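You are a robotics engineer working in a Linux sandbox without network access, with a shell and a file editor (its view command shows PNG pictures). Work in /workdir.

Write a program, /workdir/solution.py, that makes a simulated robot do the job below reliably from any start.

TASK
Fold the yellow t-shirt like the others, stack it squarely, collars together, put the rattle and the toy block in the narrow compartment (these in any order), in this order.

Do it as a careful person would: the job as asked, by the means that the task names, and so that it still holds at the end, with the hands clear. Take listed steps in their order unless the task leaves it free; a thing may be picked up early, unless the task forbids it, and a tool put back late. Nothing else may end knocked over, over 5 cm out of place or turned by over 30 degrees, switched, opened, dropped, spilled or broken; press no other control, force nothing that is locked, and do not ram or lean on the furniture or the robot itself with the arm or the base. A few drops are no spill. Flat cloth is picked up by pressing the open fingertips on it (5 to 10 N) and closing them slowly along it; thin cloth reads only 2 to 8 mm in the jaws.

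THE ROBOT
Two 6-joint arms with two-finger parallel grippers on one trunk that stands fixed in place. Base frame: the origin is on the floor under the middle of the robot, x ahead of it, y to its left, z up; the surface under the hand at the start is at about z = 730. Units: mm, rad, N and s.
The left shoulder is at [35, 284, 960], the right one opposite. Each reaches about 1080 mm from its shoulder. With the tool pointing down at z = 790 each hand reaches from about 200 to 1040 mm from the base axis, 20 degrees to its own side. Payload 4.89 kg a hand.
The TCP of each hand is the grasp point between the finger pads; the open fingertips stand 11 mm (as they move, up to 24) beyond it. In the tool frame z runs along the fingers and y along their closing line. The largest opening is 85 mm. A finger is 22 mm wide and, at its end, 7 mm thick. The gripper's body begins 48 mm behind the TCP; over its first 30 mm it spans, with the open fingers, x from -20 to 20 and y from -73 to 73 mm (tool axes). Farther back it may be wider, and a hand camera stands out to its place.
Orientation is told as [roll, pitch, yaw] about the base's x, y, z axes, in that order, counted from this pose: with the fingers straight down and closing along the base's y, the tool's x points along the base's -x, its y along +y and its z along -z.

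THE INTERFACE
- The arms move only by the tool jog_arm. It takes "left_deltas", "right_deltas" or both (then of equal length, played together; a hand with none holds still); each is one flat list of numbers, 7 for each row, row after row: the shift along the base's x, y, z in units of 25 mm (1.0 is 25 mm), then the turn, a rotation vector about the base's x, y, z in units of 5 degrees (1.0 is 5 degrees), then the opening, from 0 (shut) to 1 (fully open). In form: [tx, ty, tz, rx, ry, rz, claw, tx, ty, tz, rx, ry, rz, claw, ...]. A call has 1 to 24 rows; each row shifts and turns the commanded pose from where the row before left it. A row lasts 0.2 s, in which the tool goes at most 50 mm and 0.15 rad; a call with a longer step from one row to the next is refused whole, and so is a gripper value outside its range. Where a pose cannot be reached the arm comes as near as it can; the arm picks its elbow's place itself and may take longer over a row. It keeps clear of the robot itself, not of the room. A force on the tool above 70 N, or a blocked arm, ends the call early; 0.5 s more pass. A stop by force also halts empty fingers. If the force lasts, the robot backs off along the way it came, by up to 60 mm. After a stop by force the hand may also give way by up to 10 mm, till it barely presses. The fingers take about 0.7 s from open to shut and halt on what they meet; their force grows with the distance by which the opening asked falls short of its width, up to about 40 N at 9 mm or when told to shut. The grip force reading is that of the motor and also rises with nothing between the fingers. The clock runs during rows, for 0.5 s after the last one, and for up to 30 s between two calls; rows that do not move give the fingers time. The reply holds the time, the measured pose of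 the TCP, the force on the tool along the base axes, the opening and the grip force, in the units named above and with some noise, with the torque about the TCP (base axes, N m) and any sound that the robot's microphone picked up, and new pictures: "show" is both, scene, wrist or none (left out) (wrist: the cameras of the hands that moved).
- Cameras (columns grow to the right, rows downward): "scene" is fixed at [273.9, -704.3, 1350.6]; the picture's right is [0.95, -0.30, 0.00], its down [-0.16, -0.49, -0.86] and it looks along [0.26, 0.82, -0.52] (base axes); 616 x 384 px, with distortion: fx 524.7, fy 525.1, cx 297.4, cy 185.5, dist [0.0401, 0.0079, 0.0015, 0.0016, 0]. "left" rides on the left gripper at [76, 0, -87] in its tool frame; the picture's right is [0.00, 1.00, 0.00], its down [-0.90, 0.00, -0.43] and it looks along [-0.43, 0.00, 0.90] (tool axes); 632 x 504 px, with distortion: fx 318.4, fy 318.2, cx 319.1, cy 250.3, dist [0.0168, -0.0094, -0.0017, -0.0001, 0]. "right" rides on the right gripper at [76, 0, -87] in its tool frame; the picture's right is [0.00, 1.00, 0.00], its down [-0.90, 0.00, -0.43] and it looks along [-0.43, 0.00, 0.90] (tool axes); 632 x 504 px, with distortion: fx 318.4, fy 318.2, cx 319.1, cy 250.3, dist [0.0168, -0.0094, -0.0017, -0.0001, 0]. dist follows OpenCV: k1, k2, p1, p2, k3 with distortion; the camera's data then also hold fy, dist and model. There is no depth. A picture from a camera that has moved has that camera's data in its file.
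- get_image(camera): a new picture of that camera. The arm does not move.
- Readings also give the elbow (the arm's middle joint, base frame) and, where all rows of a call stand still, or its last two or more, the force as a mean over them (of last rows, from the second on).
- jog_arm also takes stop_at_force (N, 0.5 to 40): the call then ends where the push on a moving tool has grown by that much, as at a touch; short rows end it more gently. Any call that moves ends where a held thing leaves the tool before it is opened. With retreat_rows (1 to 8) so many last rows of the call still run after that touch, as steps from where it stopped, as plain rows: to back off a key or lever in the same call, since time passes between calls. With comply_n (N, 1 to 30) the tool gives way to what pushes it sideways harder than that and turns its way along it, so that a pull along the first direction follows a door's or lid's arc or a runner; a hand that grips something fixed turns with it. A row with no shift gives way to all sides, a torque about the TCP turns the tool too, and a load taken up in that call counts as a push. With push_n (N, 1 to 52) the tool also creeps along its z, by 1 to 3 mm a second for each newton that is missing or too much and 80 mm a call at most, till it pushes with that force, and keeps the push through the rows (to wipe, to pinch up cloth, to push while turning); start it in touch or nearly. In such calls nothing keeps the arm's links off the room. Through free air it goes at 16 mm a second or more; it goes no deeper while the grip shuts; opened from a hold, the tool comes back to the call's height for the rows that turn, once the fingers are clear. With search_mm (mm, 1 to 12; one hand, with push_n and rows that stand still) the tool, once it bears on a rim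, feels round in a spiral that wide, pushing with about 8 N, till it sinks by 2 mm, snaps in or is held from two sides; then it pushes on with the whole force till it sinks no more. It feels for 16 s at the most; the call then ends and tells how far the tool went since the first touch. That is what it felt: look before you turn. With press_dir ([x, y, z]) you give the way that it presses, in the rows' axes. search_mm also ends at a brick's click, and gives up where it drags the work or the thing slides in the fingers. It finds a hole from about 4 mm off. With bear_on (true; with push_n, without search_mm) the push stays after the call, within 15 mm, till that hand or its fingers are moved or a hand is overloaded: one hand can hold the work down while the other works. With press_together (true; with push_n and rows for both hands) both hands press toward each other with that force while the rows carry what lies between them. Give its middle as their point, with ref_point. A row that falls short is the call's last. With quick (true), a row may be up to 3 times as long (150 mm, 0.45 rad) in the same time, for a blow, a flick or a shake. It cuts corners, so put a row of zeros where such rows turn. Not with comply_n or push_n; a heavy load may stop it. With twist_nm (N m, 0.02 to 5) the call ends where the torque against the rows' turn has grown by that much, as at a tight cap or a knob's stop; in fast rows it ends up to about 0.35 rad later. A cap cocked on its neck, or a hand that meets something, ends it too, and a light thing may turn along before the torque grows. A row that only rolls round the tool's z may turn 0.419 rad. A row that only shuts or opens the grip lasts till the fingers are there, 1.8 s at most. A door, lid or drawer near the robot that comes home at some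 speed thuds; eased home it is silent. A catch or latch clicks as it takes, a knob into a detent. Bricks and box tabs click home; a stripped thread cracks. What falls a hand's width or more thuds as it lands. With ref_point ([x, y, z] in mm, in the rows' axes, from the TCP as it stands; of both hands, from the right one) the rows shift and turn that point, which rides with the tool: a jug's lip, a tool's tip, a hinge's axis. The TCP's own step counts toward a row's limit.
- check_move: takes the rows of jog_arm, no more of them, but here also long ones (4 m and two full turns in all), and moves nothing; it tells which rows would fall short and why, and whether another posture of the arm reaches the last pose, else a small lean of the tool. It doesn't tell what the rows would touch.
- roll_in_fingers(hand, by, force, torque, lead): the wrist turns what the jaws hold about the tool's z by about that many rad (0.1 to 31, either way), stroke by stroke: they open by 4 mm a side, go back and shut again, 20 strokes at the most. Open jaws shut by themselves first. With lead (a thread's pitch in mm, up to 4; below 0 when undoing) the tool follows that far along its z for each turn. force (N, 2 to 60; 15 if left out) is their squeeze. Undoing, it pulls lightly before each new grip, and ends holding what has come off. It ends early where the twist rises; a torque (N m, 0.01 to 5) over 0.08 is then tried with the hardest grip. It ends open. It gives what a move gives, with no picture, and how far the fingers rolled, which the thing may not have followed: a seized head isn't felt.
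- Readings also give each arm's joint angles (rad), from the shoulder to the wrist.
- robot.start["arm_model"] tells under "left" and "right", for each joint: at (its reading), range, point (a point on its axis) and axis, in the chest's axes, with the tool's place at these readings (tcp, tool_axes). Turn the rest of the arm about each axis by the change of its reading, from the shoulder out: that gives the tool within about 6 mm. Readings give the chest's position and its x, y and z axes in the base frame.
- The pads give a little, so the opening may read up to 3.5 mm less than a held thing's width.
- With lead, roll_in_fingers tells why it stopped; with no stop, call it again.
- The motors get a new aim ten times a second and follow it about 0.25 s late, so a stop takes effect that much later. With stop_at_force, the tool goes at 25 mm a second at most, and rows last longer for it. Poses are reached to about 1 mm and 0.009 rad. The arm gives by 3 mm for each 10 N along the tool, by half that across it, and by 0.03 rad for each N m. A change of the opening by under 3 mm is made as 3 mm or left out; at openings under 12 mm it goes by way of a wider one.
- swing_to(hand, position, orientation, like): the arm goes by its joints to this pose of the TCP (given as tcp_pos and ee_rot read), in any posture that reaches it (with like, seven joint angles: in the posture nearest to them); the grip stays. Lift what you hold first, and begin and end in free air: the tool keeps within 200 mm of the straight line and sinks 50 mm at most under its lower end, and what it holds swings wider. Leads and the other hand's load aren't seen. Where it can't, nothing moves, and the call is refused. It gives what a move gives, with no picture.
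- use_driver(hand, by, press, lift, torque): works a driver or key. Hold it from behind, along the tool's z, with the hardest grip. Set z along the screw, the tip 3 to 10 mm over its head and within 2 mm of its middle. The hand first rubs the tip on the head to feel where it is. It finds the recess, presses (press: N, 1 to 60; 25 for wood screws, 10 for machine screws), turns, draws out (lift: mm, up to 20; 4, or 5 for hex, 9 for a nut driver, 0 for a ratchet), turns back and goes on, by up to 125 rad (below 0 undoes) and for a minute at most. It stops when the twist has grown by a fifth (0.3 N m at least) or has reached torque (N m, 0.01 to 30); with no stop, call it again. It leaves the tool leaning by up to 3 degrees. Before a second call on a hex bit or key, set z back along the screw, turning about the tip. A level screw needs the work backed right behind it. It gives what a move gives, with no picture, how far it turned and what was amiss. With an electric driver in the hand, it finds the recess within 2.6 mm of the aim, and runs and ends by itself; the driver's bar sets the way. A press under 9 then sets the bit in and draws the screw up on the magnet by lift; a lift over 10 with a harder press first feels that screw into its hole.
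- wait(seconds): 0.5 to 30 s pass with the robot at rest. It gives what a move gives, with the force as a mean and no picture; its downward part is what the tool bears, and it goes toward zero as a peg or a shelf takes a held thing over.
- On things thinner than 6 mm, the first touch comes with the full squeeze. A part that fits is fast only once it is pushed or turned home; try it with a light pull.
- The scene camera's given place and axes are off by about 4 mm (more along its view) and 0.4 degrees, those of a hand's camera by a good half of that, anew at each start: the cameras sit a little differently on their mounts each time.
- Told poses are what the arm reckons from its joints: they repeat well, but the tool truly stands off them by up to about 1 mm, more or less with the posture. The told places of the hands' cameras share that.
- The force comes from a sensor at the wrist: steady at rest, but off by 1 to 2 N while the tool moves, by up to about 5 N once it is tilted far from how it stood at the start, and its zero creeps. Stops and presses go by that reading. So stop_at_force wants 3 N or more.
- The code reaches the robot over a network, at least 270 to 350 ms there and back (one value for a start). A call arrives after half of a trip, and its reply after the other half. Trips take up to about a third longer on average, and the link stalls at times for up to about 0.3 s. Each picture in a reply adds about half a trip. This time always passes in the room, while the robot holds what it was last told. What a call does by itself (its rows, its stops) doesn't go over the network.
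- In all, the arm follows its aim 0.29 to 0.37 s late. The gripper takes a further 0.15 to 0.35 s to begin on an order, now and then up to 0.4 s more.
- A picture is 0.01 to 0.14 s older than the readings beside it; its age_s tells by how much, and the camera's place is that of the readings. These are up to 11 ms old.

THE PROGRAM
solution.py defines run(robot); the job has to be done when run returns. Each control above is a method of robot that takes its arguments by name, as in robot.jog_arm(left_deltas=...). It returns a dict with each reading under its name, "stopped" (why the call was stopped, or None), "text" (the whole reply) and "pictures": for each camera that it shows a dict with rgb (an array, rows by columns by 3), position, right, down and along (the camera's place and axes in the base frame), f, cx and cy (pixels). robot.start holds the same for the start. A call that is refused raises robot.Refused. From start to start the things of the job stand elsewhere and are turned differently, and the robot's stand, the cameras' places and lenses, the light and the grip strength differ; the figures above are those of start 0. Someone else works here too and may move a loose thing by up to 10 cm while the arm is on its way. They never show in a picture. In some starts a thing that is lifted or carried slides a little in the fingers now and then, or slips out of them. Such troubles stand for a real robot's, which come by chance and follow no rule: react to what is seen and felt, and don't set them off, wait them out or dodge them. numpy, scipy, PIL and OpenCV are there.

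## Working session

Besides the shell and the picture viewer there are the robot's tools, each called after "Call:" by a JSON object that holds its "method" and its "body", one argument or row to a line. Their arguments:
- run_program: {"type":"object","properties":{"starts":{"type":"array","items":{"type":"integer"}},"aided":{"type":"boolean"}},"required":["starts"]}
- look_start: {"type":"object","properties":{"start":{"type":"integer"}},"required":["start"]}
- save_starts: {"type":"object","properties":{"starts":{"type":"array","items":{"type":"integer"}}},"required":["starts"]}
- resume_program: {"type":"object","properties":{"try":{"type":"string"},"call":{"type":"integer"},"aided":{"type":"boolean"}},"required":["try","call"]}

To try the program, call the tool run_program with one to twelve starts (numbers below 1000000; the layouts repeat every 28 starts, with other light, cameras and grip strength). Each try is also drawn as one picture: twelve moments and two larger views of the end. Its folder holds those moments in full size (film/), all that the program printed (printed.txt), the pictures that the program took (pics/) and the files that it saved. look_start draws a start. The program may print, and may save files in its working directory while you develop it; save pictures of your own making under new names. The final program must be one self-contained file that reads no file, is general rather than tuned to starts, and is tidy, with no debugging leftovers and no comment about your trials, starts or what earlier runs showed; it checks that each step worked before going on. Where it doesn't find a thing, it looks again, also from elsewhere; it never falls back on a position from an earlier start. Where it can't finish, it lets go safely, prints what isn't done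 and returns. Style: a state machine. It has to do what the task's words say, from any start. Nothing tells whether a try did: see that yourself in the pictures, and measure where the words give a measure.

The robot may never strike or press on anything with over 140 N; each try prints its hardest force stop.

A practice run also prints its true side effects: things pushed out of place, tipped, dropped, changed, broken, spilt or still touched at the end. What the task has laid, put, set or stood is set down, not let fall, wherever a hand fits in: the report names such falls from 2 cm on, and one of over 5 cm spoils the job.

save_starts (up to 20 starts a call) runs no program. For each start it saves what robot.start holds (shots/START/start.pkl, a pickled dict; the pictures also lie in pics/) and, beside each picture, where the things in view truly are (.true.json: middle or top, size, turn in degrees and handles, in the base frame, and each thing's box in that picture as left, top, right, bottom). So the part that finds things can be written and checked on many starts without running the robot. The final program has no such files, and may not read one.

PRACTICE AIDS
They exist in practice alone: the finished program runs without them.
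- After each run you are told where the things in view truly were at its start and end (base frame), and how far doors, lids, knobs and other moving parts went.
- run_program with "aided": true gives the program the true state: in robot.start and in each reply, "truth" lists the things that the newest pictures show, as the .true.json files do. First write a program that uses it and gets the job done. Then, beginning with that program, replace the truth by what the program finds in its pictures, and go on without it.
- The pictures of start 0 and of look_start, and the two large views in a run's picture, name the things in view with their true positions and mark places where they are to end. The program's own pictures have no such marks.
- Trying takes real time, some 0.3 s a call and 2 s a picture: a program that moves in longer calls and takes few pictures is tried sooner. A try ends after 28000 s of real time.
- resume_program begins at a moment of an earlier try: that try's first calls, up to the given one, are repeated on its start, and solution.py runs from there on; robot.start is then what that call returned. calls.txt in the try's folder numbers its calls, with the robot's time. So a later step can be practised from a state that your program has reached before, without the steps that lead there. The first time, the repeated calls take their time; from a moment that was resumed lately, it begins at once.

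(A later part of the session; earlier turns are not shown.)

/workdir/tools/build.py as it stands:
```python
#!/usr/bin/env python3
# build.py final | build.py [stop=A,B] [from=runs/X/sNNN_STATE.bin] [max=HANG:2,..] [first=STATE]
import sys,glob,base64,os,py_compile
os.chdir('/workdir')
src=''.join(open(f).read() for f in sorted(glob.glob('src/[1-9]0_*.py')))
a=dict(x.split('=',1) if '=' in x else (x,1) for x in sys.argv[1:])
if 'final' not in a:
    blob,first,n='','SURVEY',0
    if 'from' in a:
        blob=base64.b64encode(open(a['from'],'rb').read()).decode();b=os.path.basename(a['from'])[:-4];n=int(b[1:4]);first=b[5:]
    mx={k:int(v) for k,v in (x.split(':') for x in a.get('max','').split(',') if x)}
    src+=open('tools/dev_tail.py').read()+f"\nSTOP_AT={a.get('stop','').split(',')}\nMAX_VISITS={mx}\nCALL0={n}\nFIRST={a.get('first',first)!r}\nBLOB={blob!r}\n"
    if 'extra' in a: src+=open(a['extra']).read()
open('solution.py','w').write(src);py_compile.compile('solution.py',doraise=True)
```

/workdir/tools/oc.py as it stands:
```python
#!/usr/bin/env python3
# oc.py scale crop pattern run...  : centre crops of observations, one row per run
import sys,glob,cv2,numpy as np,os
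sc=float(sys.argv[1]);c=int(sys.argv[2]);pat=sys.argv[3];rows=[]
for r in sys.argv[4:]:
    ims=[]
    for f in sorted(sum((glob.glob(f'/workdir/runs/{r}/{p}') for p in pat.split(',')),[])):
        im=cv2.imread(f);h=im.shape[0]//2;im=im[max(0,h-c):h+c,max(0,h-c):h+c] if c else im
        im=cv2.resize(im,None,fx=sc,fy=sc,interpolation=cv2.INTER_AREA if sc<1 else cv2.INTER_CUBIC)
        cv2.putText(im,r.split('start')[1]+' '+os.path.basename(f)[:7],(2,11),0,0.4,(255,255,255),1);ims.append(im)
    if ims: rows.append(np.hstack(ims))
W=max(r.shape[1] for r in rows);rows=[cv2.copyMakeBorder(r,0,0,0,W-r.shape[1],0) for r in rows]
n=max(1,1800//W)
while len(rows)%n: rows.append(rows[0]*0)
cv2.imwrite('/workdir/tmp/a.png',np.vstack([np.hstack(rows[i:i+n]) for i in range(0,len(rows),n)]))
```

View /workdir/tmp/a.png

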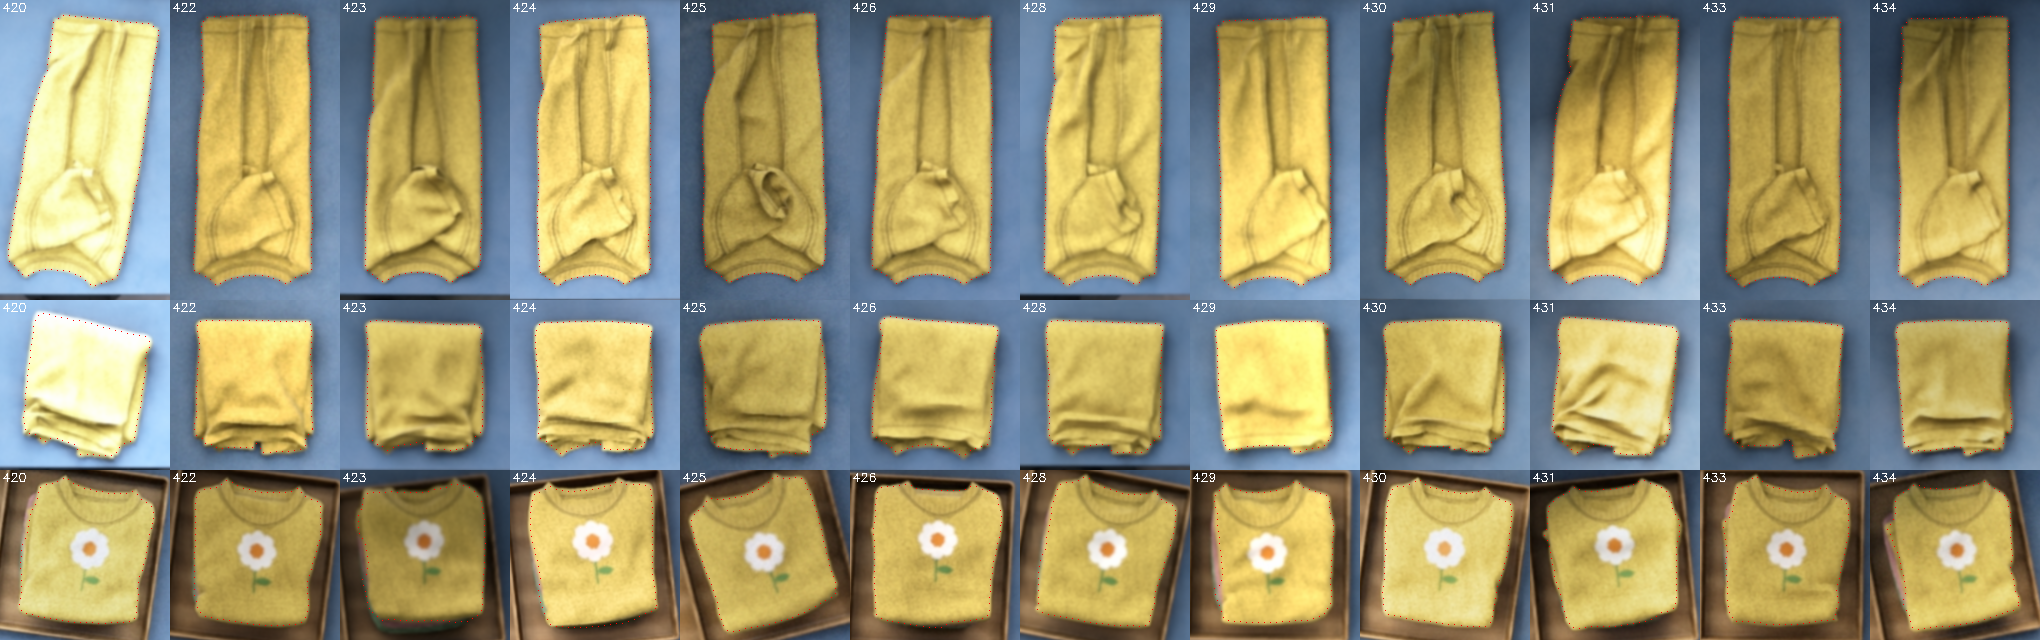

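```bash
cd /workdir && cat src/20_arm.py src/30_motion.py
```

```text
# ---------------------------------------------------------------- model of the arms

SHOULDER = {"left": np.array([60.0, 420.0, 960.0]), "right": np.array([60.0, -420.0, 960.0])}
UPPER_ARM, FOREARM, WRIST_OFFSET, WRIST_LINK, HAND_LENGTH = 425.0, 392.0, 133.0, 100.0, 242.0
LINK_RADII = np.array([75, 95, 62, 85, 42, 44, 46, 48, 30, 18, 28], float)
CAMERA_OFFSET = np.array([-76.0, 0.0, 87.0])
CAMERA_TILT = rad(25.5)
TRUNK_FRONT = 175.0
LEAST_GAP = 14.0
CRUISE = 860.0
PARKED = {"left": np.array([330.0, 680.0, 1050.0, 0, 0, 0]), "right": np.array([400.0, -420.0, 1030.0, 0, 0, 0])}


def pose_at(point, z, yaw=0.0, lean=(0.0, 0.0)):
    return np.array([point[0], point[1], z, yaw, lean[0], lean[1]], float)


def raised(pose, z):
    return pose_at(pose, z, pose[3], pose[4:])


def turn_of(pose):
    """The matrix that turns the hand from pointing straight down to this pose."""
    c, s = math.cos(pose[3]), math.sin(pose[3])
    lean = cv2.Rodrigues(np.array([pose[5], -pose[4], 0.0]))[0]
    return lean @ np.array([[c, -s, 0], [s, c, 0], [0, 0, 1]])


def backed_off(pose, length):
    return np.r_[pose[:3] + length * turn_of(pose)[:, 2], pose[3:]]


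def links(hand, pose, most=811.0):
    """The arm at this pose as segments with LINK_RADII round them; None if it can't get there."""
    turn, base, side = turn_of(pose), SHOULDER[hand], SIDE[hand]
    tcp, up = pose[:3], turn[:, 2]
    wrist = tcp + HAND_LENGTH * up
    radius = distance(wrist, base)
    if radius < 200:
        return None
    azimuth = angle_of(wrist - base) + side * math.asin(WRIST_OFFSET / radius)
    c, s = math.cos(azimuth), math.sin(azimuth)
    ahead, inward = np.array([c, s, 0]), side * np.array([s, -c, 0])
    link = ahead * up[2] - np.array([0, 0, up @ ahead])
    link /= np.linalg.norm(link)
    knee = wrist - WRIST_LINK * link
    out, height = (knee - base) @ ahead, knee[2] - base[2]
    span = math.hypot(out, height)
    roll = pose[3] - azimuth
    roll += wrap(math.atan2(-link @ turn[:, 1], link @ turn[:, 0]) - roll)
    camera = tcp + turn @ CAMERA_OFFSET
    if not (170 < span < most and out > 110 and abs(roll) < rad(170) and camera[2] > TABLE + 72):
        return None
    rise = math.atan2(height, out) + math.acos((UPPER_ARM ** 2 + span ** 2 - FOREARM ** 2) / (2 * UPPER_ARM * span))
    elbow = base + UPPER_ARM * (math.cos(rise) * ahead + np.array([0, 0, math.sin(rise)]))
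    jaws = 35 * turn[:, 1]
    segments = np.array([
        [base - [0, 0, 160], base],
        [base, base + 160 * inward],
        [base + 138 * inward, elbow + 138 * inward],
        [elbow + 20 * inward, elbow + 147 * inward],
        [elbow + 7 * inward, knee - 126 * inward],
        [knee - 146 * inward, knee],
        [knee - 10 * link, wrist + 10 * link],
        [wrist + 20 * up, tcp + 125 * up],
        [tcp + 75 * up - jaws, tcp + 75 * up + jaws],
        [tcp + 50 * up, tcp - 8 * up],
        [tcp + 120 * up, camera],
    ])
    ends = segments[5:].reshape(-1, 3)
    at_trunk = (ends[:, 0] - np.repeat(LINK_RADII[5:], 2) < TRUNK_FRONT) & (ends[:, 2] < 900)
    return None if at_trunk.any() else segments


def gaps_between(first, second):
    """For each pair of links of two arms, the least distance between their surfaces."""
    shares = np.linspace(0, 1, 9)[:, None]
    points = first[:, None, 0] + shares * (first[:, None, 1] - first[:, None, 0])
    starts, runs = second[:, 0], second[:, 1] - second[:, 0]
    offsets = points[:, :, None] - starts
    along = np.clip((offsets * runs).sum(-1) / (runs * runs).sum(-1), 0, 1)
    return np.linalg.norm(offsets - along[..., None] * runs, axis=-1).min(1) - LINK_RADII[:, None] - LINK_RADII


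def crowding(first, second):
    """What it costs to have two arms so close; the hands may come closer than the long links."""
    if first is None or second is None:
        return 0.0
    gaps = gaps_between(first, second)
    return math.inf if gaps.min() < LEAST_GAP else (max(0, 50 - min(gaps[:5].min(), gaps[:, :5].min())) / 12) ** 2


def clears(arm, room, height):
    """Whether the arm passes over things of this height or keeps away from them."""
    points = arm[:, None, 0] + np.linspace(0, 1, 5)[:, None] * (arm[:, None, 1] - arm[:, None, 0])
    radii = LINK_RADII[:, None]
    return ((points[..., 2] - radii > TABLE + height) | (room(points[..., :2]) > radii + 5)).all()


def leaned_into_reach(hand, pose, most=rad(66)):
    """The pose with the least added lean, out from the shoulder or in to it, that the arm reaches."""
    radius = distance(pose, SHOULDER[hand])
    if radius > 1090:
        return None
    outward = (pose[:2] - SHOULDER[hand][:2]) / radius * (1 if radius > 500 else -1)
    for extra in np.arange(0, most + 1e-6, rad(3)):
        leaned = np.r_[pose[:4], pose[4:] + extra * outward]
        if math.hypot(*leaned[4:]) < rad(68) and links(hand, leaned) is not None:
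            return leaned
    return None


def steps_between(start, goal, pace, turn=0.13):
    change = goal - start
    return max(1, math.ceil(np.linalg.norm(change[:3]) / pace), math.ceil(np.linalg.norm(change[3:]) / turn))


def free_route(hand, start, goal, other_pose):
    """Way points from start to goal, over the things on the table and clear of the other arm."""
    other = links(OTHER[hand], other_pose, 816.9)
    first, last = (leaned_into_reach(hand, raised(pose, max(pose[2], CRUISE))) for pose in (start, goal))
    if first is None or last is None:
        return None
    middle = (first + last) / 2
    inward = pose_at(0.75 * middle[:2] + 0.25 * PARKED[hand][:2], middle[2], middle[3], middle[4:])
    home = pose_at(PARKED[hand], PARKED[hand][2], middle[3])
    ahead = pose_at(SHOULDER[hand][:2] * [1, 0.5] + [480, 0], max(middle[2], 950), middle[3])
    for detour in ([], [inward], [ahead], [home]):
        route = [start, first, *detour, last, goal]
        poses = [pose for a, b in zip(route, route[1:]) for pose in np.linspace(a, b, steps_between(a, b, 50, 0.3) + 1)[1:]]
        least = LEAST_GAP
        here = links(hand, start, 816.9)
        if here is not None and other is not None:
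            least = min(least, gaps_between(here, other).min() - 3)
        arms = (links(hand, pose, 816.0) for pose in poses)
        if all(arm is not None and (other is None or gaps_between(arm, other).min() > least) for arm in arms):
            return [b for a, b in zip(route, route[1:]) if np.abs(b - a).max() > 1e-6] or [goal]
    return None


def viewpoint(hand, point, height):
    """(tilt, pose) from which the hand's camera looks at the point, as nearly from above as it can."""
    azimuth = angle_of(np.asarray(point) - SHOULDER[hand][:2])
    for tilt in np.radians([0, 7, 14, 21, 28, 35, 42, 49]):
        for way in (0.0, azimuth / 2, azimuth):
            pose = pose_at(point - height * math.sin(tilt) * heading(way), TABLE + height * math.cos(tilt),
                           way, (tilt - CAMERA_TILT) * heading(way))
            pose[:3] -= turn_of(pose) @ CAMERA_OFFSET
            if links(hand, pose) is not None:
                return tilt + 0.5 * abs(way), pose
    return None


# ---------------------------------------------------------------- planning what the hands carry

Stop = collections.namedtuple("Stop", "point z turn tilt", defaults=(0.0, (0.0, 0.0)))


class Carry:
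    """What one hand is to do: grip at a point, closing along a direction, and go through stops.

    A stop's turn and tilt are counted from the grip. The closing direction may be
    off by slack. At the grip the hand leans only about its closing line, so that both fingers
    touch alike; at the stops it may lean by more_lean to reach them. fits(hand, grip) may rule
    out a grip.
    """

    def __init__(self, point, closing, stops, slack=0.0, z=TABLE + 31, most_lean=rad(32), more_lean=rad(66), fits=None):
        self.point, self.closing, self.stops, self.fits = np.asarray(point, float), closing, stops, fits
        self.slack, self.z, self.most_lean, self.more_lean = slack, z, most_lean, more_lean

    def ways(self, hand, most=24):
        """The best ways to do it, as (cost, poses); the poses are hover, grip and the stops."""
        offs = [off for off in np.radians([0, 15, -15, 30, -30, 45, -45, 55, -55, 70, -70, 90]) if abs(off) <= self.slack + 1e-6]
        leans = [lean for lean in np.radians([0, 10, -10, 20, -20, 30, -30, 40, -40, 50, -50, 57, -57, 63, -63])
                 if abs(lean) <= self.most_lean]
        azimuth = angle_of(self.point - SHOULDER[hand][:2])
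        choices = [(abs(off) / 0.4 + (lean / 0.25) ** 2 + 0.05 * abs(wrap(self.closing + off + flip - azimuth)),
                    azimuth + wrap(self.closing + off + flip - azimuth), lean)
                   for off in offs for flip in (math.pi / 2, -math.pi / 2) for lean in leans]
        found = []
        for cost, yaw, lean in sorted(choices):
            short = 8 * math.tan(lean) * heading(yaw)
            grip = pose_at(self.point - short, self.z, yaw, lean * heading(yaw))
            if links(hand, grip) is None or (self.fits and not self.fits(hand, grip)):
                continue
            hover = leaned_into_reach(hand, backed_off(grip, 95), rad(12))
            poses = None if hover is None else self.from_grip(hand, grip)
            if poses is not None:
                found.append((cost + poses[0], [hover, grip] + poses[1]))
                if len(found) == most:
                    break
        return sorted(found, key=lambda way: way[0])

    def from_grip(self, hand, grip):
        """(cost, poses) of the stops for a hand that grips in this pose, or None."""
        poses, added = [], 0.0
        for point, z, turn, tilt in (Stop(*stop) for stop in self.stops):
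            spin = Frame(0, 0, turn)
            wanted = pose_at(point + spin.place(grip[:2] - self.point), z, grip[3] + turn, spin.place(grip[4:]) + tilt)
            pose = leaned_into_reach(hand, wanted, self.more_lean)
            if pose is None:
                return None
            poses.append(pose)
            added = max(added, distance(pose[4:], wanted[4:]))
        return added / 0.4, poses


def agree(ways):
    """From each hand's ways, (cost, {hand: poses}) of the best in which the arms stay apart, or None."""
    if len(ways) == 1:
        (hand, options), = ways.items()
        return (options[0][0], {hand: options[0][1]}) if options else None
    arms = {}

    def arms_of(hand, index):
        if (hand, index) not in arms:
            arms[hand, index] = [links(hand, pose, 816.9) for pose in ways[hand][index][1]]
        return arms[hand, index]

    best = math.inf, None
    pairs = itertools.product(enumerate(ways["left"]), enumerate(ways["right"]))
    for (i, left), (j, right) in sorted(pairs, key=lambda pair: pair[0][1][0] + pair[1][1][0]):
        if left[0] + right[0] >= best[0]:
            break
        cost = left[0] + right[0] + max(map(crowding, arms_of("left", i), arms_of("right", j)))
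        if cost < best[0]:
            best = cost, {"left": left[1], "right": right[1]}
    return best if best[1] else None


def ranked_plans(alternatives):
    """The plans for those alternatives that have one, cheapest first. An alternative is a dict of hand: Carry."""
    plans = [agree({hand: carry.ways(hand) for hand, carry in carries.items()}) for carries in alternatives]
    return sorted((plan for plan in plans if plan), key=lambda plan: plan[0])


def best_plan(alternatives):
    return next(iter(ranked_plans(alternatives)), None)


# ---------------------------------------------------------------- driving the arms

class Arms:
    """Moves the hands through poses and keeps the newest readings."""

    def __init__(self, robot):
        self.robot, self.reading = robot, robot.start
        self.opening = {hand: min(1.0, self.width(hand) / 84) if self.width(hand) > 10 else 0.0 for hand in HANDS}
        self.empty_width = dict.fromkeys(HANDS, 0.4)
        self.doubted_camera = None

    def width(self, hand):
        return self.reading[f"{hand}_gripper_width"]

    def holds(self, hand):
        return self.opening[hand] == 0 and self.width(hand) > self.empty_width[hand] + 0.55

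    def measure_empty_width(self):
        self.set_jaws(HANDS, [0.0] * 3)
        self.empty_width = {hand: self.width(hand) for hand in HANDS}
        self.set_jaws(HANDS, [1.0])

    def pose(self, hand):
        turn = Rotation.from_euler("xyz", self.reading[f"{hand}_ee_rot"]).as_matrix()
        level = -turn[:2, 2]
        size = np.linalg.norm(level)
        lean = level * math.atan2(size, turn[2, 2]) / max(size, 1e-9)
        yaw = angle_of((turn_of(np.r_[0, 0, 0, 0, lean]).T @ turn)[:2, 0])
        joints = self.reading[f"{hand}_joint angles"]
        rough = SIDE[hand] * (joints[6] - joints[0])
        return np.r_[self.reading[f"{hand}_tcp_pos"], rough + wrap(yaw - rough), lean]

    def jog(self, rows, **options):
        """Plays the rows. Returns True if a touch that was asked for ended them."""
        count = len(next(iter(rows.values())))
        for first in range(0, count, 24):
            deltas = {f"{hand}_deltas": np.ravel(some[first:first + 24]).tolist() for hand, some in rows.items()}
            try:
                self.reading = self.robot.jog_arm(**deltas, **options)
            except self.robot.Refused as refusal:
                raise Setback(f"a move was refused: {refusal}") from refusal
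            if self.reading["stopped"]:
                if "stop_at_force" in options:
                    return True
                raise Setback(f"a move was stopped: {self.reading['stopped']}")
        return False

    def follow(self, paths, pace=45.0, rest=0, **options):
        """Takes the hands together through their lists of poses, at most pace mm a row."""
        here = {hand: self.pose(hand) for hand in paths}
        rows = {hand: [] for hand in paths}
        for goals in zip(*paths.values()):
            count = max(steps_between(here[hand], goal, pace) for hand, goal in zip(paths, goals))
            for hand, goal in zip(paths, goals):
                for pose in np.linspace(here[hand], goal, count + 1)[1:]:
                    turn = Rotation.from_matrix(turn_of(pose) @ turn_of(here[hand]).T).as_rotvec()
                    rows[hand].append([*(pose[:3] - here[hand][:3]) / 25, *turn / rad(5), self.opening[hand]])
                    here[hand] = pose
        for hand in paths:
            rows[hand] += [[0] * 6 + [self.opening[hand]]] * rest
        touched = self.jog(rows, **options)
        if not touched and any(np.linalg.norm(self.pose(hand)[:3] - here[hand][:3]) > 15 for hand in paths):
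            raise Setback("a hand fell short of its aim")
        return touched

    def set_jaws(self, hands, openings, **options):
        for hand in hands:
            self.opening[hand] = openings[-1]
        self.jog({hand: [[0] * 6 + [opening] for opening in openings] for hand in hands}, **options)

    def routes_to(self, goals, parked=False):
        """[(hand, way points)] in an order that works, from where the hands are or with the free ones parked."""
        for order in itertools.permutations(goals):
            here = {hand: PARKED[hand] if parked and not self.holds(hand) else self.pose(hand) for hand in HANDS}
            routes = []
            for hand in order:
                routes.append((hand, free_route(hand, here[hand], goals[hand], here[OTHER[hand]])))
                here[hand] = goals[hand]
            if all(route for _, route in routes):
                return routes
        return None

    def travel(self, goals, opening=None):
        """Brings the hands, one after the other, through free air to their goals; an idle hand is parked."""
        self.park([hand for hand in HANDS if hand not in goals and not self.holds(hand)])
        routes = self.routes_to(goals)
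        if routes is None:
            self.park([hand for hand in HANDS if not self.holds(hand)])
            routes = self.routes_to(goals)
        if routes is None:
            raise Setback("there is no free way for a hand")
        for hand, route in routes:
            if opening is not None:
                self.opening[hand] = opening
            self.follow({hand: route})

    def park(self, hands):
        """Takes these hands out of the way, and with them another free hand that bars their way."""
        for group in (hands, [hand for hand in HANDS if hand in hands or not self.holds(hand)]):
            away = [hand for hand in group if np.abs((self.pose(hand) - PARKED[hand]) * [1, 1, 1, 50, 50, 50]).max() > 10]
            routes = self.routes_to({hand: PARKED[hand] for hand in away})
            if routes is not None:
                for hand, route in routes:
                    self.follow({hand: route})
                return

    def picture(self, hand):
        """A picture from the hand's camera; its fingers must be wide open."""
        if self.width(hand) < 82:
            self.set_jaws([hand], [1.0, 1.0])
        return self.robot.get_image(camera=hand)["pictures"][hand]

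    def look(self, point, height=440.0):
        """A picture of the point, taken by the free hand that sees it best, unless its camera is in doubt."""
        views = {hand: viewpoint(hand, np.asarray(point, float), height) for hand in HANDS if not self.holds(hand)}
        costs = {hand: view[0] + abs(distance(point, SHOULDER[hand]) - 550) / 2000 + 0.6 * (hand == self.doubted_camera)
                 for hand, view in views.items() if view}
        if not costs:
            raise Setback("no camera can be brought to the place")
        hand = min(costs, key=costs.get)
        self.travel({hand: views[hand][1]}, opening=1.0)
        return self.picture(hand)

    def pinch(self, plan, opening=0.35, force=6):
        """Presses the fingertips on the cloth at the plan's grips and closes them along it."""
        try:
            self.travel({hand: poses[0] for hand, poses in plan.items()}, opening)
            self.follow({hand: [poses[1]] for hand, poses in plan.items()}, pace=35)
        except Setback as setback:
            raise Missed(str(setback)) from setback
        try:
            self.set_jaws(plan, [opening, opening, opening / 2, 0.0], push_n=force)
        except Setback:
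            self.set_jaws(plan, [0.0])
        if not all(self.holds(hand) for hand in plan):
            self.let_go(list(plan))
            raise Missed("the cloth was missed")

    def carry(self, paths, pace=35.0, rest=0):
        self.follow(paths, pace, rest)
        if not all(self.holds(hand) for hand in paths):
            raise Setback("what was carried has slipped from the fingers")

    def let_go(self, hands, opening=0.42):
        """Opens the fingers and draws them up and away."""
        self.set_jaws(hands, [opening] * 3)
        self.lift_off(hands)

    def lift_off(self, hands):
        above = {hand: self.pose(hand) for hand in hands}
        for hand, pose in above.items():
            higher = leaned_into_reach(hand, raised(backed_off(pose, 40), pose[2] + 70))
            above[hand] = [backed_off(pose, 70) if higher is None else higher]
        self.follow(above, pace=35)
```

```bash
cd /workdir && grep -H RESULT runs/039*/log.txt runs/038*/log.txt | sed 's/runs.//;s/log.txt//'; ls runs/039_start475/*.bin runs/039_start469/*.bin | grep -i smooth; tools/build.py from=runs/039_start475/s107_SMOOTH.bin stop=RETURN_TRAY extra=tmp/e7.py
```

```text
039_start449/:RESULT edges [-10.   4.  -5.  -6.] turn -4.7
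039_start455/:RESULT edges [-2.  0.  6.  4.] turn 0.6
039_start463/:RESULT edges [ 0. -3. 12.  1.] turn -3.2
039_start464/:RESULT edges [ 2. -4.  8. -4.] turn -3.7
039_start465/:RESULT edges [ -6. -11.   2.   9.] turn -0.7
039_start467/:RESULT edges [ -6. -13.   8.   3.] turn -6.3
039_start469/:RESULT edges [-2. -6.  8. 14.] turn 1.4
039_start472/:RESULT edges [-13.  -3. -15.  -5.] turn -3.9
039_start473/:RESULT edges [-14.   1. -17.   2.] turn -2.9
039_start475/:RESULT edges [ 1. -1.  5.  4.] turn 0.4
038_start420/:RESULT edges [-3. -7.  5. -4.] turn -3.7
038_start422/:RESULT edges [ 0. -3.  7. -0.] turn -1.4
038_start423/:RESULT edges [  2. -10.   9.  -4.] turn -6.9
038_start424/:RESULT edges [ 1. -7. 13. -5.] turn -4.0
038_start425/:RESULT edges [-2.  4.  3.  3.] turn -0.6
038_start426/:RESULT edges [ 5. -7. 13. -3.] turn -3.6
038_start428/:RESULT edges [ 4. -7. 12. -4.] turn -4.9
038_start429/:RESULT edges [ 2. -1.  6. -6.] turn -3.3
038_start430/:RESULT edges [ 6. -2. 12. -2.] turn -2.3
038_start431/:RESULT edges [  4. -11.  13.   1.] turn -2.8
038_start433/:RESULT edges [-2. -3. 13. -3.] turn -6.0
038_start434/:RESULT edges [ -1. -10.  13.  -8.] turn -5.5
runs/039_start469/s101_SMOOTH.bin
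runs/039_start475/s107_SMOOTH.bin
```

Call:
{"method": "resume_program", "body": {
  "try": "039_start475",
  "call": 107
}}

```text
start 475: the program ran to its end; ended at 372 s after 25 calls; force stops 0; side effects: none; picture: runs/041_start475/film.png
truly, at the start (base frame, mm): baby t-shirt middle [411.0, 226.0, 753.0], its own corners (two of the hem, then the upper outer ends) [[465.0, 277.0, 765.0], [451.0, 126.0, 732.0], [313.0, 222.0, 731.0], [450.0, 298.0, 757.0]], the middle of its top edge [463.0, 288.0, 732.0], 25% lying open; rattle middle [708.0, 533.0, 748.0], turned -30.0 degrees; narrow compartment top [722.0, 319.0, 735.0], turned -104.0 degrees; toy block middle [807.0, 583.0, 750.0], turned 111.0 degrees; folded baby t-shirt middle [687.0, 162.0, 765.0], turned -103.0 degrees; folded baby t-shirt middle [683.0, 158.0, 745.0], turned -105.0 degrees
truly, at the end (base frame, mm): baby t-shirt middle [683.0, 164.0, 787.0], its own corners (two of the hem, then the upper outer ends) [[765.0, 199.0, 787.0], [743.0, 122.0, 784.0], [701.0, 191.0, 786.0], [687.0, 116.0, 790.0]], the middle of its top edge [769.0, 141.0, 779.0], 28% lying open; rattle middle [708.0, 533.0, 748.0], turned -30.0 degrees; narrow compartment top [723.0, 321.0, 735.0], turned -102.0 degrees; toy block middle [807.0, 583.0, 750.0], turned 111.0 degrees; napkin middle [414.0, 898.0, 748.0], its own corners [[439.0, 919.0, 731.0], [476.0, 853.0, 769.0], [411.0, 861.0, 781.0], [396.0, 987.0, 731.0]], 15% lying open
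```

```bash
cd /workdir && cat runs/041_start475/log.txt | tail -12; tools/oc.py 2 130 'o*' 041_start475; python3 -c "
import cv2,glob,numpy as np
a=cv2.imread('/workdir/tmp/a.png')
v=[cv2.imread(f) for f in sorted(glob.glob('/workdir/runs/041_start475/v*.png'))]
v=np.hstack(v);v=cv2.resize(v,(a.shape[1],int(v.shape[0]*a.shape[1]/v.shape[1])))
cv2.imwrite('/workdir/tmp/a.png',np.vstack([a,v]))"
```

```text
== SMOOTH call 107 t=293 real 0
    outline [692. 167.] area 25175 pic 1
    outline [692. 166.] area 25121 pic 2
== CHECK_STACK call 122 t=349 real 97
    outline [692. 166.] area 26260 pic 4
    squared  (F(695 166 171) 182.8 166.6)
    shows_print  True
RESULT edges [1. 1. 5. 5.] turn 0.2
== RETURN_TRAY call 132 t=372 real 122
stopped (dev)
end call 132 t=372 real 122
```

View /workdir/tmp/a.png

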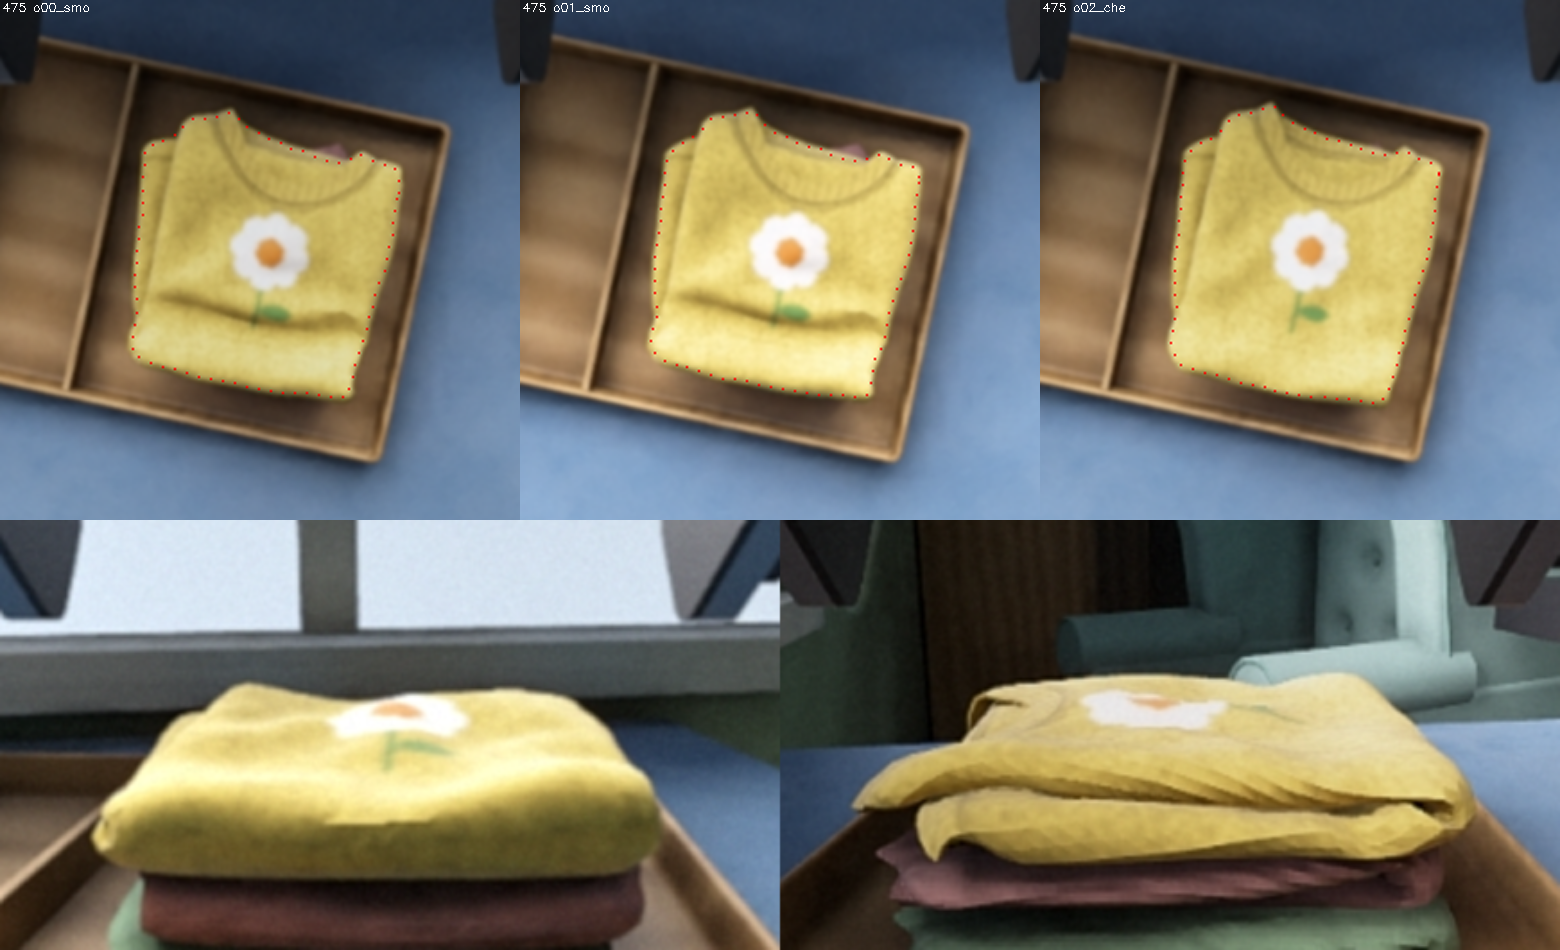

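```bash
cd /workdir && for r in runs/038* runs/039*; do echo -n "$(basename $r): "; awk '/^== /{s=$2} /squared/{printf "%s %s %s | ", substr(s,1,6), $(NF-1), $NF}' $r/log.txt; echo; done; cat tools/dev_tail.py | head -80
```

```text
038_start420: FOLD_H 351.9 152.2) | STACK 173.8 152.4) | CHECK_ 184.4 163.3) | 
038_start422: FOLD_H 354.5 153.9) | STACK 172.5 153.0) | CHECK_ 183.0 166.5) | 
038_start423: FOLD_H 347.8 151.9) | STACK 170.2 151.7) | CHECK_ 180.8 165.2) | 
038_start424: FOLD_H 351.0 147.6) | STACK 171.0 151.9) | CHECK_ 186.7 161.6) | 
038_start425: FOLD_H 350.7 160.5) | STACK 176.7 159.9) | CHECK_ 183.3 161.9) | 
038_start426: FOLD_H 349.4 155.0) | STACK 174.8 155.1) | CHECK_ 187.2 165.9) | 
038_start428: FOLD_H 354.6 150.7) | STACK 173.1 151.5) | CHECK_ 186.1 162.0) | 
038_start429: FOLD_H 349.1 146.2) | STACK 172.8 146.7) | CHECK_ 184.1 155.4) | 
038_start430: FOLD_H 352.7 157.0) | STACK 171.9 155.6) | CHECK_ 182.6 163.4) | 
038_start431: FOLD_H 357.4 158.9) | STACK 175.1 156.4) | CHECK_ 184.7 175.9) | 
038_start433: FOLD_H 350.6 148.4) | STACK 176.2 148.3) | CHECK_ 190.2 162.3) | 
038_start434: FOLD_H 351.6 144.9) | STACK 176.1 145.9) | CHECK_ 189.2 160.7) | 
039_start449: FOLD_H 353.7 143.3) | STACK 169.3 141.6) | CHECK_ 185.1 145.9) | 
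039_start455: FOLD_H 351.4 156.5) | STACK 170.2 154.8) | CHECK_ 186.1 167.1) | 
039_start463: FOLD_H 344.0 150.1) | STACK 167.1 148.1) | CHECK_ 189.2 164.2) | 
039_start464: FOLD_H 346.1 150.5) | STACK 172.3 150.3) | CHECK_ 182.8 162.8) | 
039_start465: FOLD_H 353.3 160.0) | FOLD_H 352.9 155.8) | STACK 180.9 155.0) | CHECK_ 185.6 181.9) | 
039_start467: FOLD_H 351.0 150.7) | STACK 175.1 161.6) | CHECK_ 189.9 179.0) | 
039_start468: FOLD_H 350.7 147.1) | 
039_start469: FOLD_H 353.4 158.2) | STACK 170.2 160.5) | CHECK_ 188.0 183.9) | 
039_start470: FOLD_H 352.9 155.0) | 
039_start472: FOLD_H 356.1 151.4) | STACK 187.2 154.1) | CHECK_ 177.0 159.0) | 
039_start473: FOLD_H 353.1 156.3) | STACK 180.5 154.6) | CHECK_ 177.0 163.6) | 
039_start475: FOLD_H 346.8 149.1) | STACK 166.4 151.0) | CHECK_ 182.1 168.4) | 


# ======== dev only
import pickle, zlib, base64, time, traceback, functools
np.set_printoptions(precision=2, suppress=True, linewidth=200)
_J = {}
def log(*a):
    with open('log.txt', 'a') as f: f.write(' '.join(str(v) for v in a) + '\n')
Frame.__repr__ = lambda f: 'F(%.0f %.0f %.0f)' % (*f.origin, math.degrees(f.angle))
def _short(v):
    if isinstance(v, tuple): return '(' + ' '.join(_short(x) for x in v) + ')'
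    if isinstance(v, float): return '%.1f' % v
    return str(v)
def _spy(cls, name, args=False):
    f = getattr(cls, name)
    def g(*a, **k):
        r = f(*a, **k); log('   ', name, _short(a[1:]) if args else '', _short(r)); return r
    setattr(cls, name, g)
for _n in ('shoulders', 'whole', 'squared', 'shows_print'): _spy(Outline, _n)
def _pp(p): return '[%.0f %.0f %.0f y%.0f l%.0f]' % (*p[:3], math.degrees(p[3]), math.degrees(math.hypot(*p[4:])))
_bp = Job.planned
def _planned(self, alt):
    p = _bp(self, alt)
    for h, ps in p.items(): log('    plan', h, *[_pp(q) for q in ps[1:]])
    return p
Job.planned = _planned
_pin = Arms.pinch
def _pinch(self, plan, *a, **k):
    try: _pin(self, plan, *a, **k)
    finally: log('    pinch', *[h + _pp(self.pose(h)) + ' w%.1f' % self.width(h) for h in plan])
Arms.pinch = _pinch
_car = Arms.carry
def _carry(self, paths, *a, **k):
    try: _car(self, paths, *a, **k)
    finally: log('    carry', *[h + _pp(self.pose(h)) + ' w%.1f' % self.width(h) for h in paths])
Arms.carry = _carry
_obs = Job.observe
def _observe(self, *a, **k):
    o = _obs(self, *a, **k); log('    outline', o.centre.round(), 'area %.0f' % o.area, 'pic', _J['robot'].npic)
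    pic = _J['robot'].pic; g = Grid(o.centre, 260, 1.3); v = TopView(pic, g, self.shirt_level + 3)
    im = v.rgb.astype(np.uint8)[:, :, ::-1].copy()
    for p in g.index(o.rim[::4]).round().astype(int): cv2.circle(im, tuple(int(x) for x in p), 0, (0, 0, 255))
    cv2.imwrite('o%02d_%s.png' % (len(_J.setdefault('obs', [])), _J['state']), im.transpose(1, 0, 2)[::-1, ::-1]); _J['obs'].append(1)
    return o
Job.observe = _observe
def _dump(job):
    def conv(v):
        if isinstance(v, Frame): return ('F', *v.origin, v.angle)
        if isinstance(v, Outline): return ('O', v.grid.corner, v.grid.cell, v.mask)
        if isinstance(v, TableMap): return ('T', v.bare, v.cloth, v.taken, v.front, v.back, v.right)
        if isinstance(v, dict): return {k: conv(x) for k, x in v.items()}
        return v
    return zlib.compress(pickle.dumps({k: conv(v) for k, v in job.__dict__.items() if k not in ('arms', 'visits')}))
def _load(job, blob):
    def conv(v):
        if isinstance(v, dict): return {k: conv(x) for k, x in v.items()}
        if isinstance(v, tuple) and isinstance(v[0], str):
            if v[0] == 'F': return Frame(*v[1:])
            if v[0] == 'O':
                half = v[3].shape[0] * v[2] / 2
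                return Outline(Grid(v[1] + half, half, v[2]), v[3], v[3] & False)
            t = TableMap(); t.bare, t.cloth, t.taken, t.front, t.back, t.right = v[1:]
            if t.front: t.tall = t.room(t.taken & (t.grid.points[..., 0] > t.front + 470))
            return t
        return v
    job.__dict__.update(conv(pickle.loads(zlib.decompress(blob))))
class _Stop(BaseException): pass
def _wrap(st):
    name = st.name.lower(); f = getattr(Job, name)
    def g(self):
        r = _J['robot']; _J['state'] = name
        log('==', st.name, 'call', r.n, 't=%.0f' % self.arms.reading['clock'], 'real %.0f' % (time.time() - _J['t0']))
        open('s%03d_%s.bin' % (r.n, st.name), 'wb').write(_dump(self))
        if st.name in STOP_AT or self.visits[st] > MAX_VISITS.get(st.name, 99): raise _Stop()
        try: out = f(self)
        except Setback as e:
            log('  !!', type(e).__name__, e, '| line', traceback.extract_tb(e.__traceback__)[1].lineno); print('!!', st.name, str(e)[:80]); raise
        if name in ('survey', 'make_room', 'stack'):
            log('    tray', self.tray, 'pile', self.pile, 'toys', self.toys, 'edges', np.round([self.table.front, self.table.back, self.table.right]), self.places)
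        return out
```

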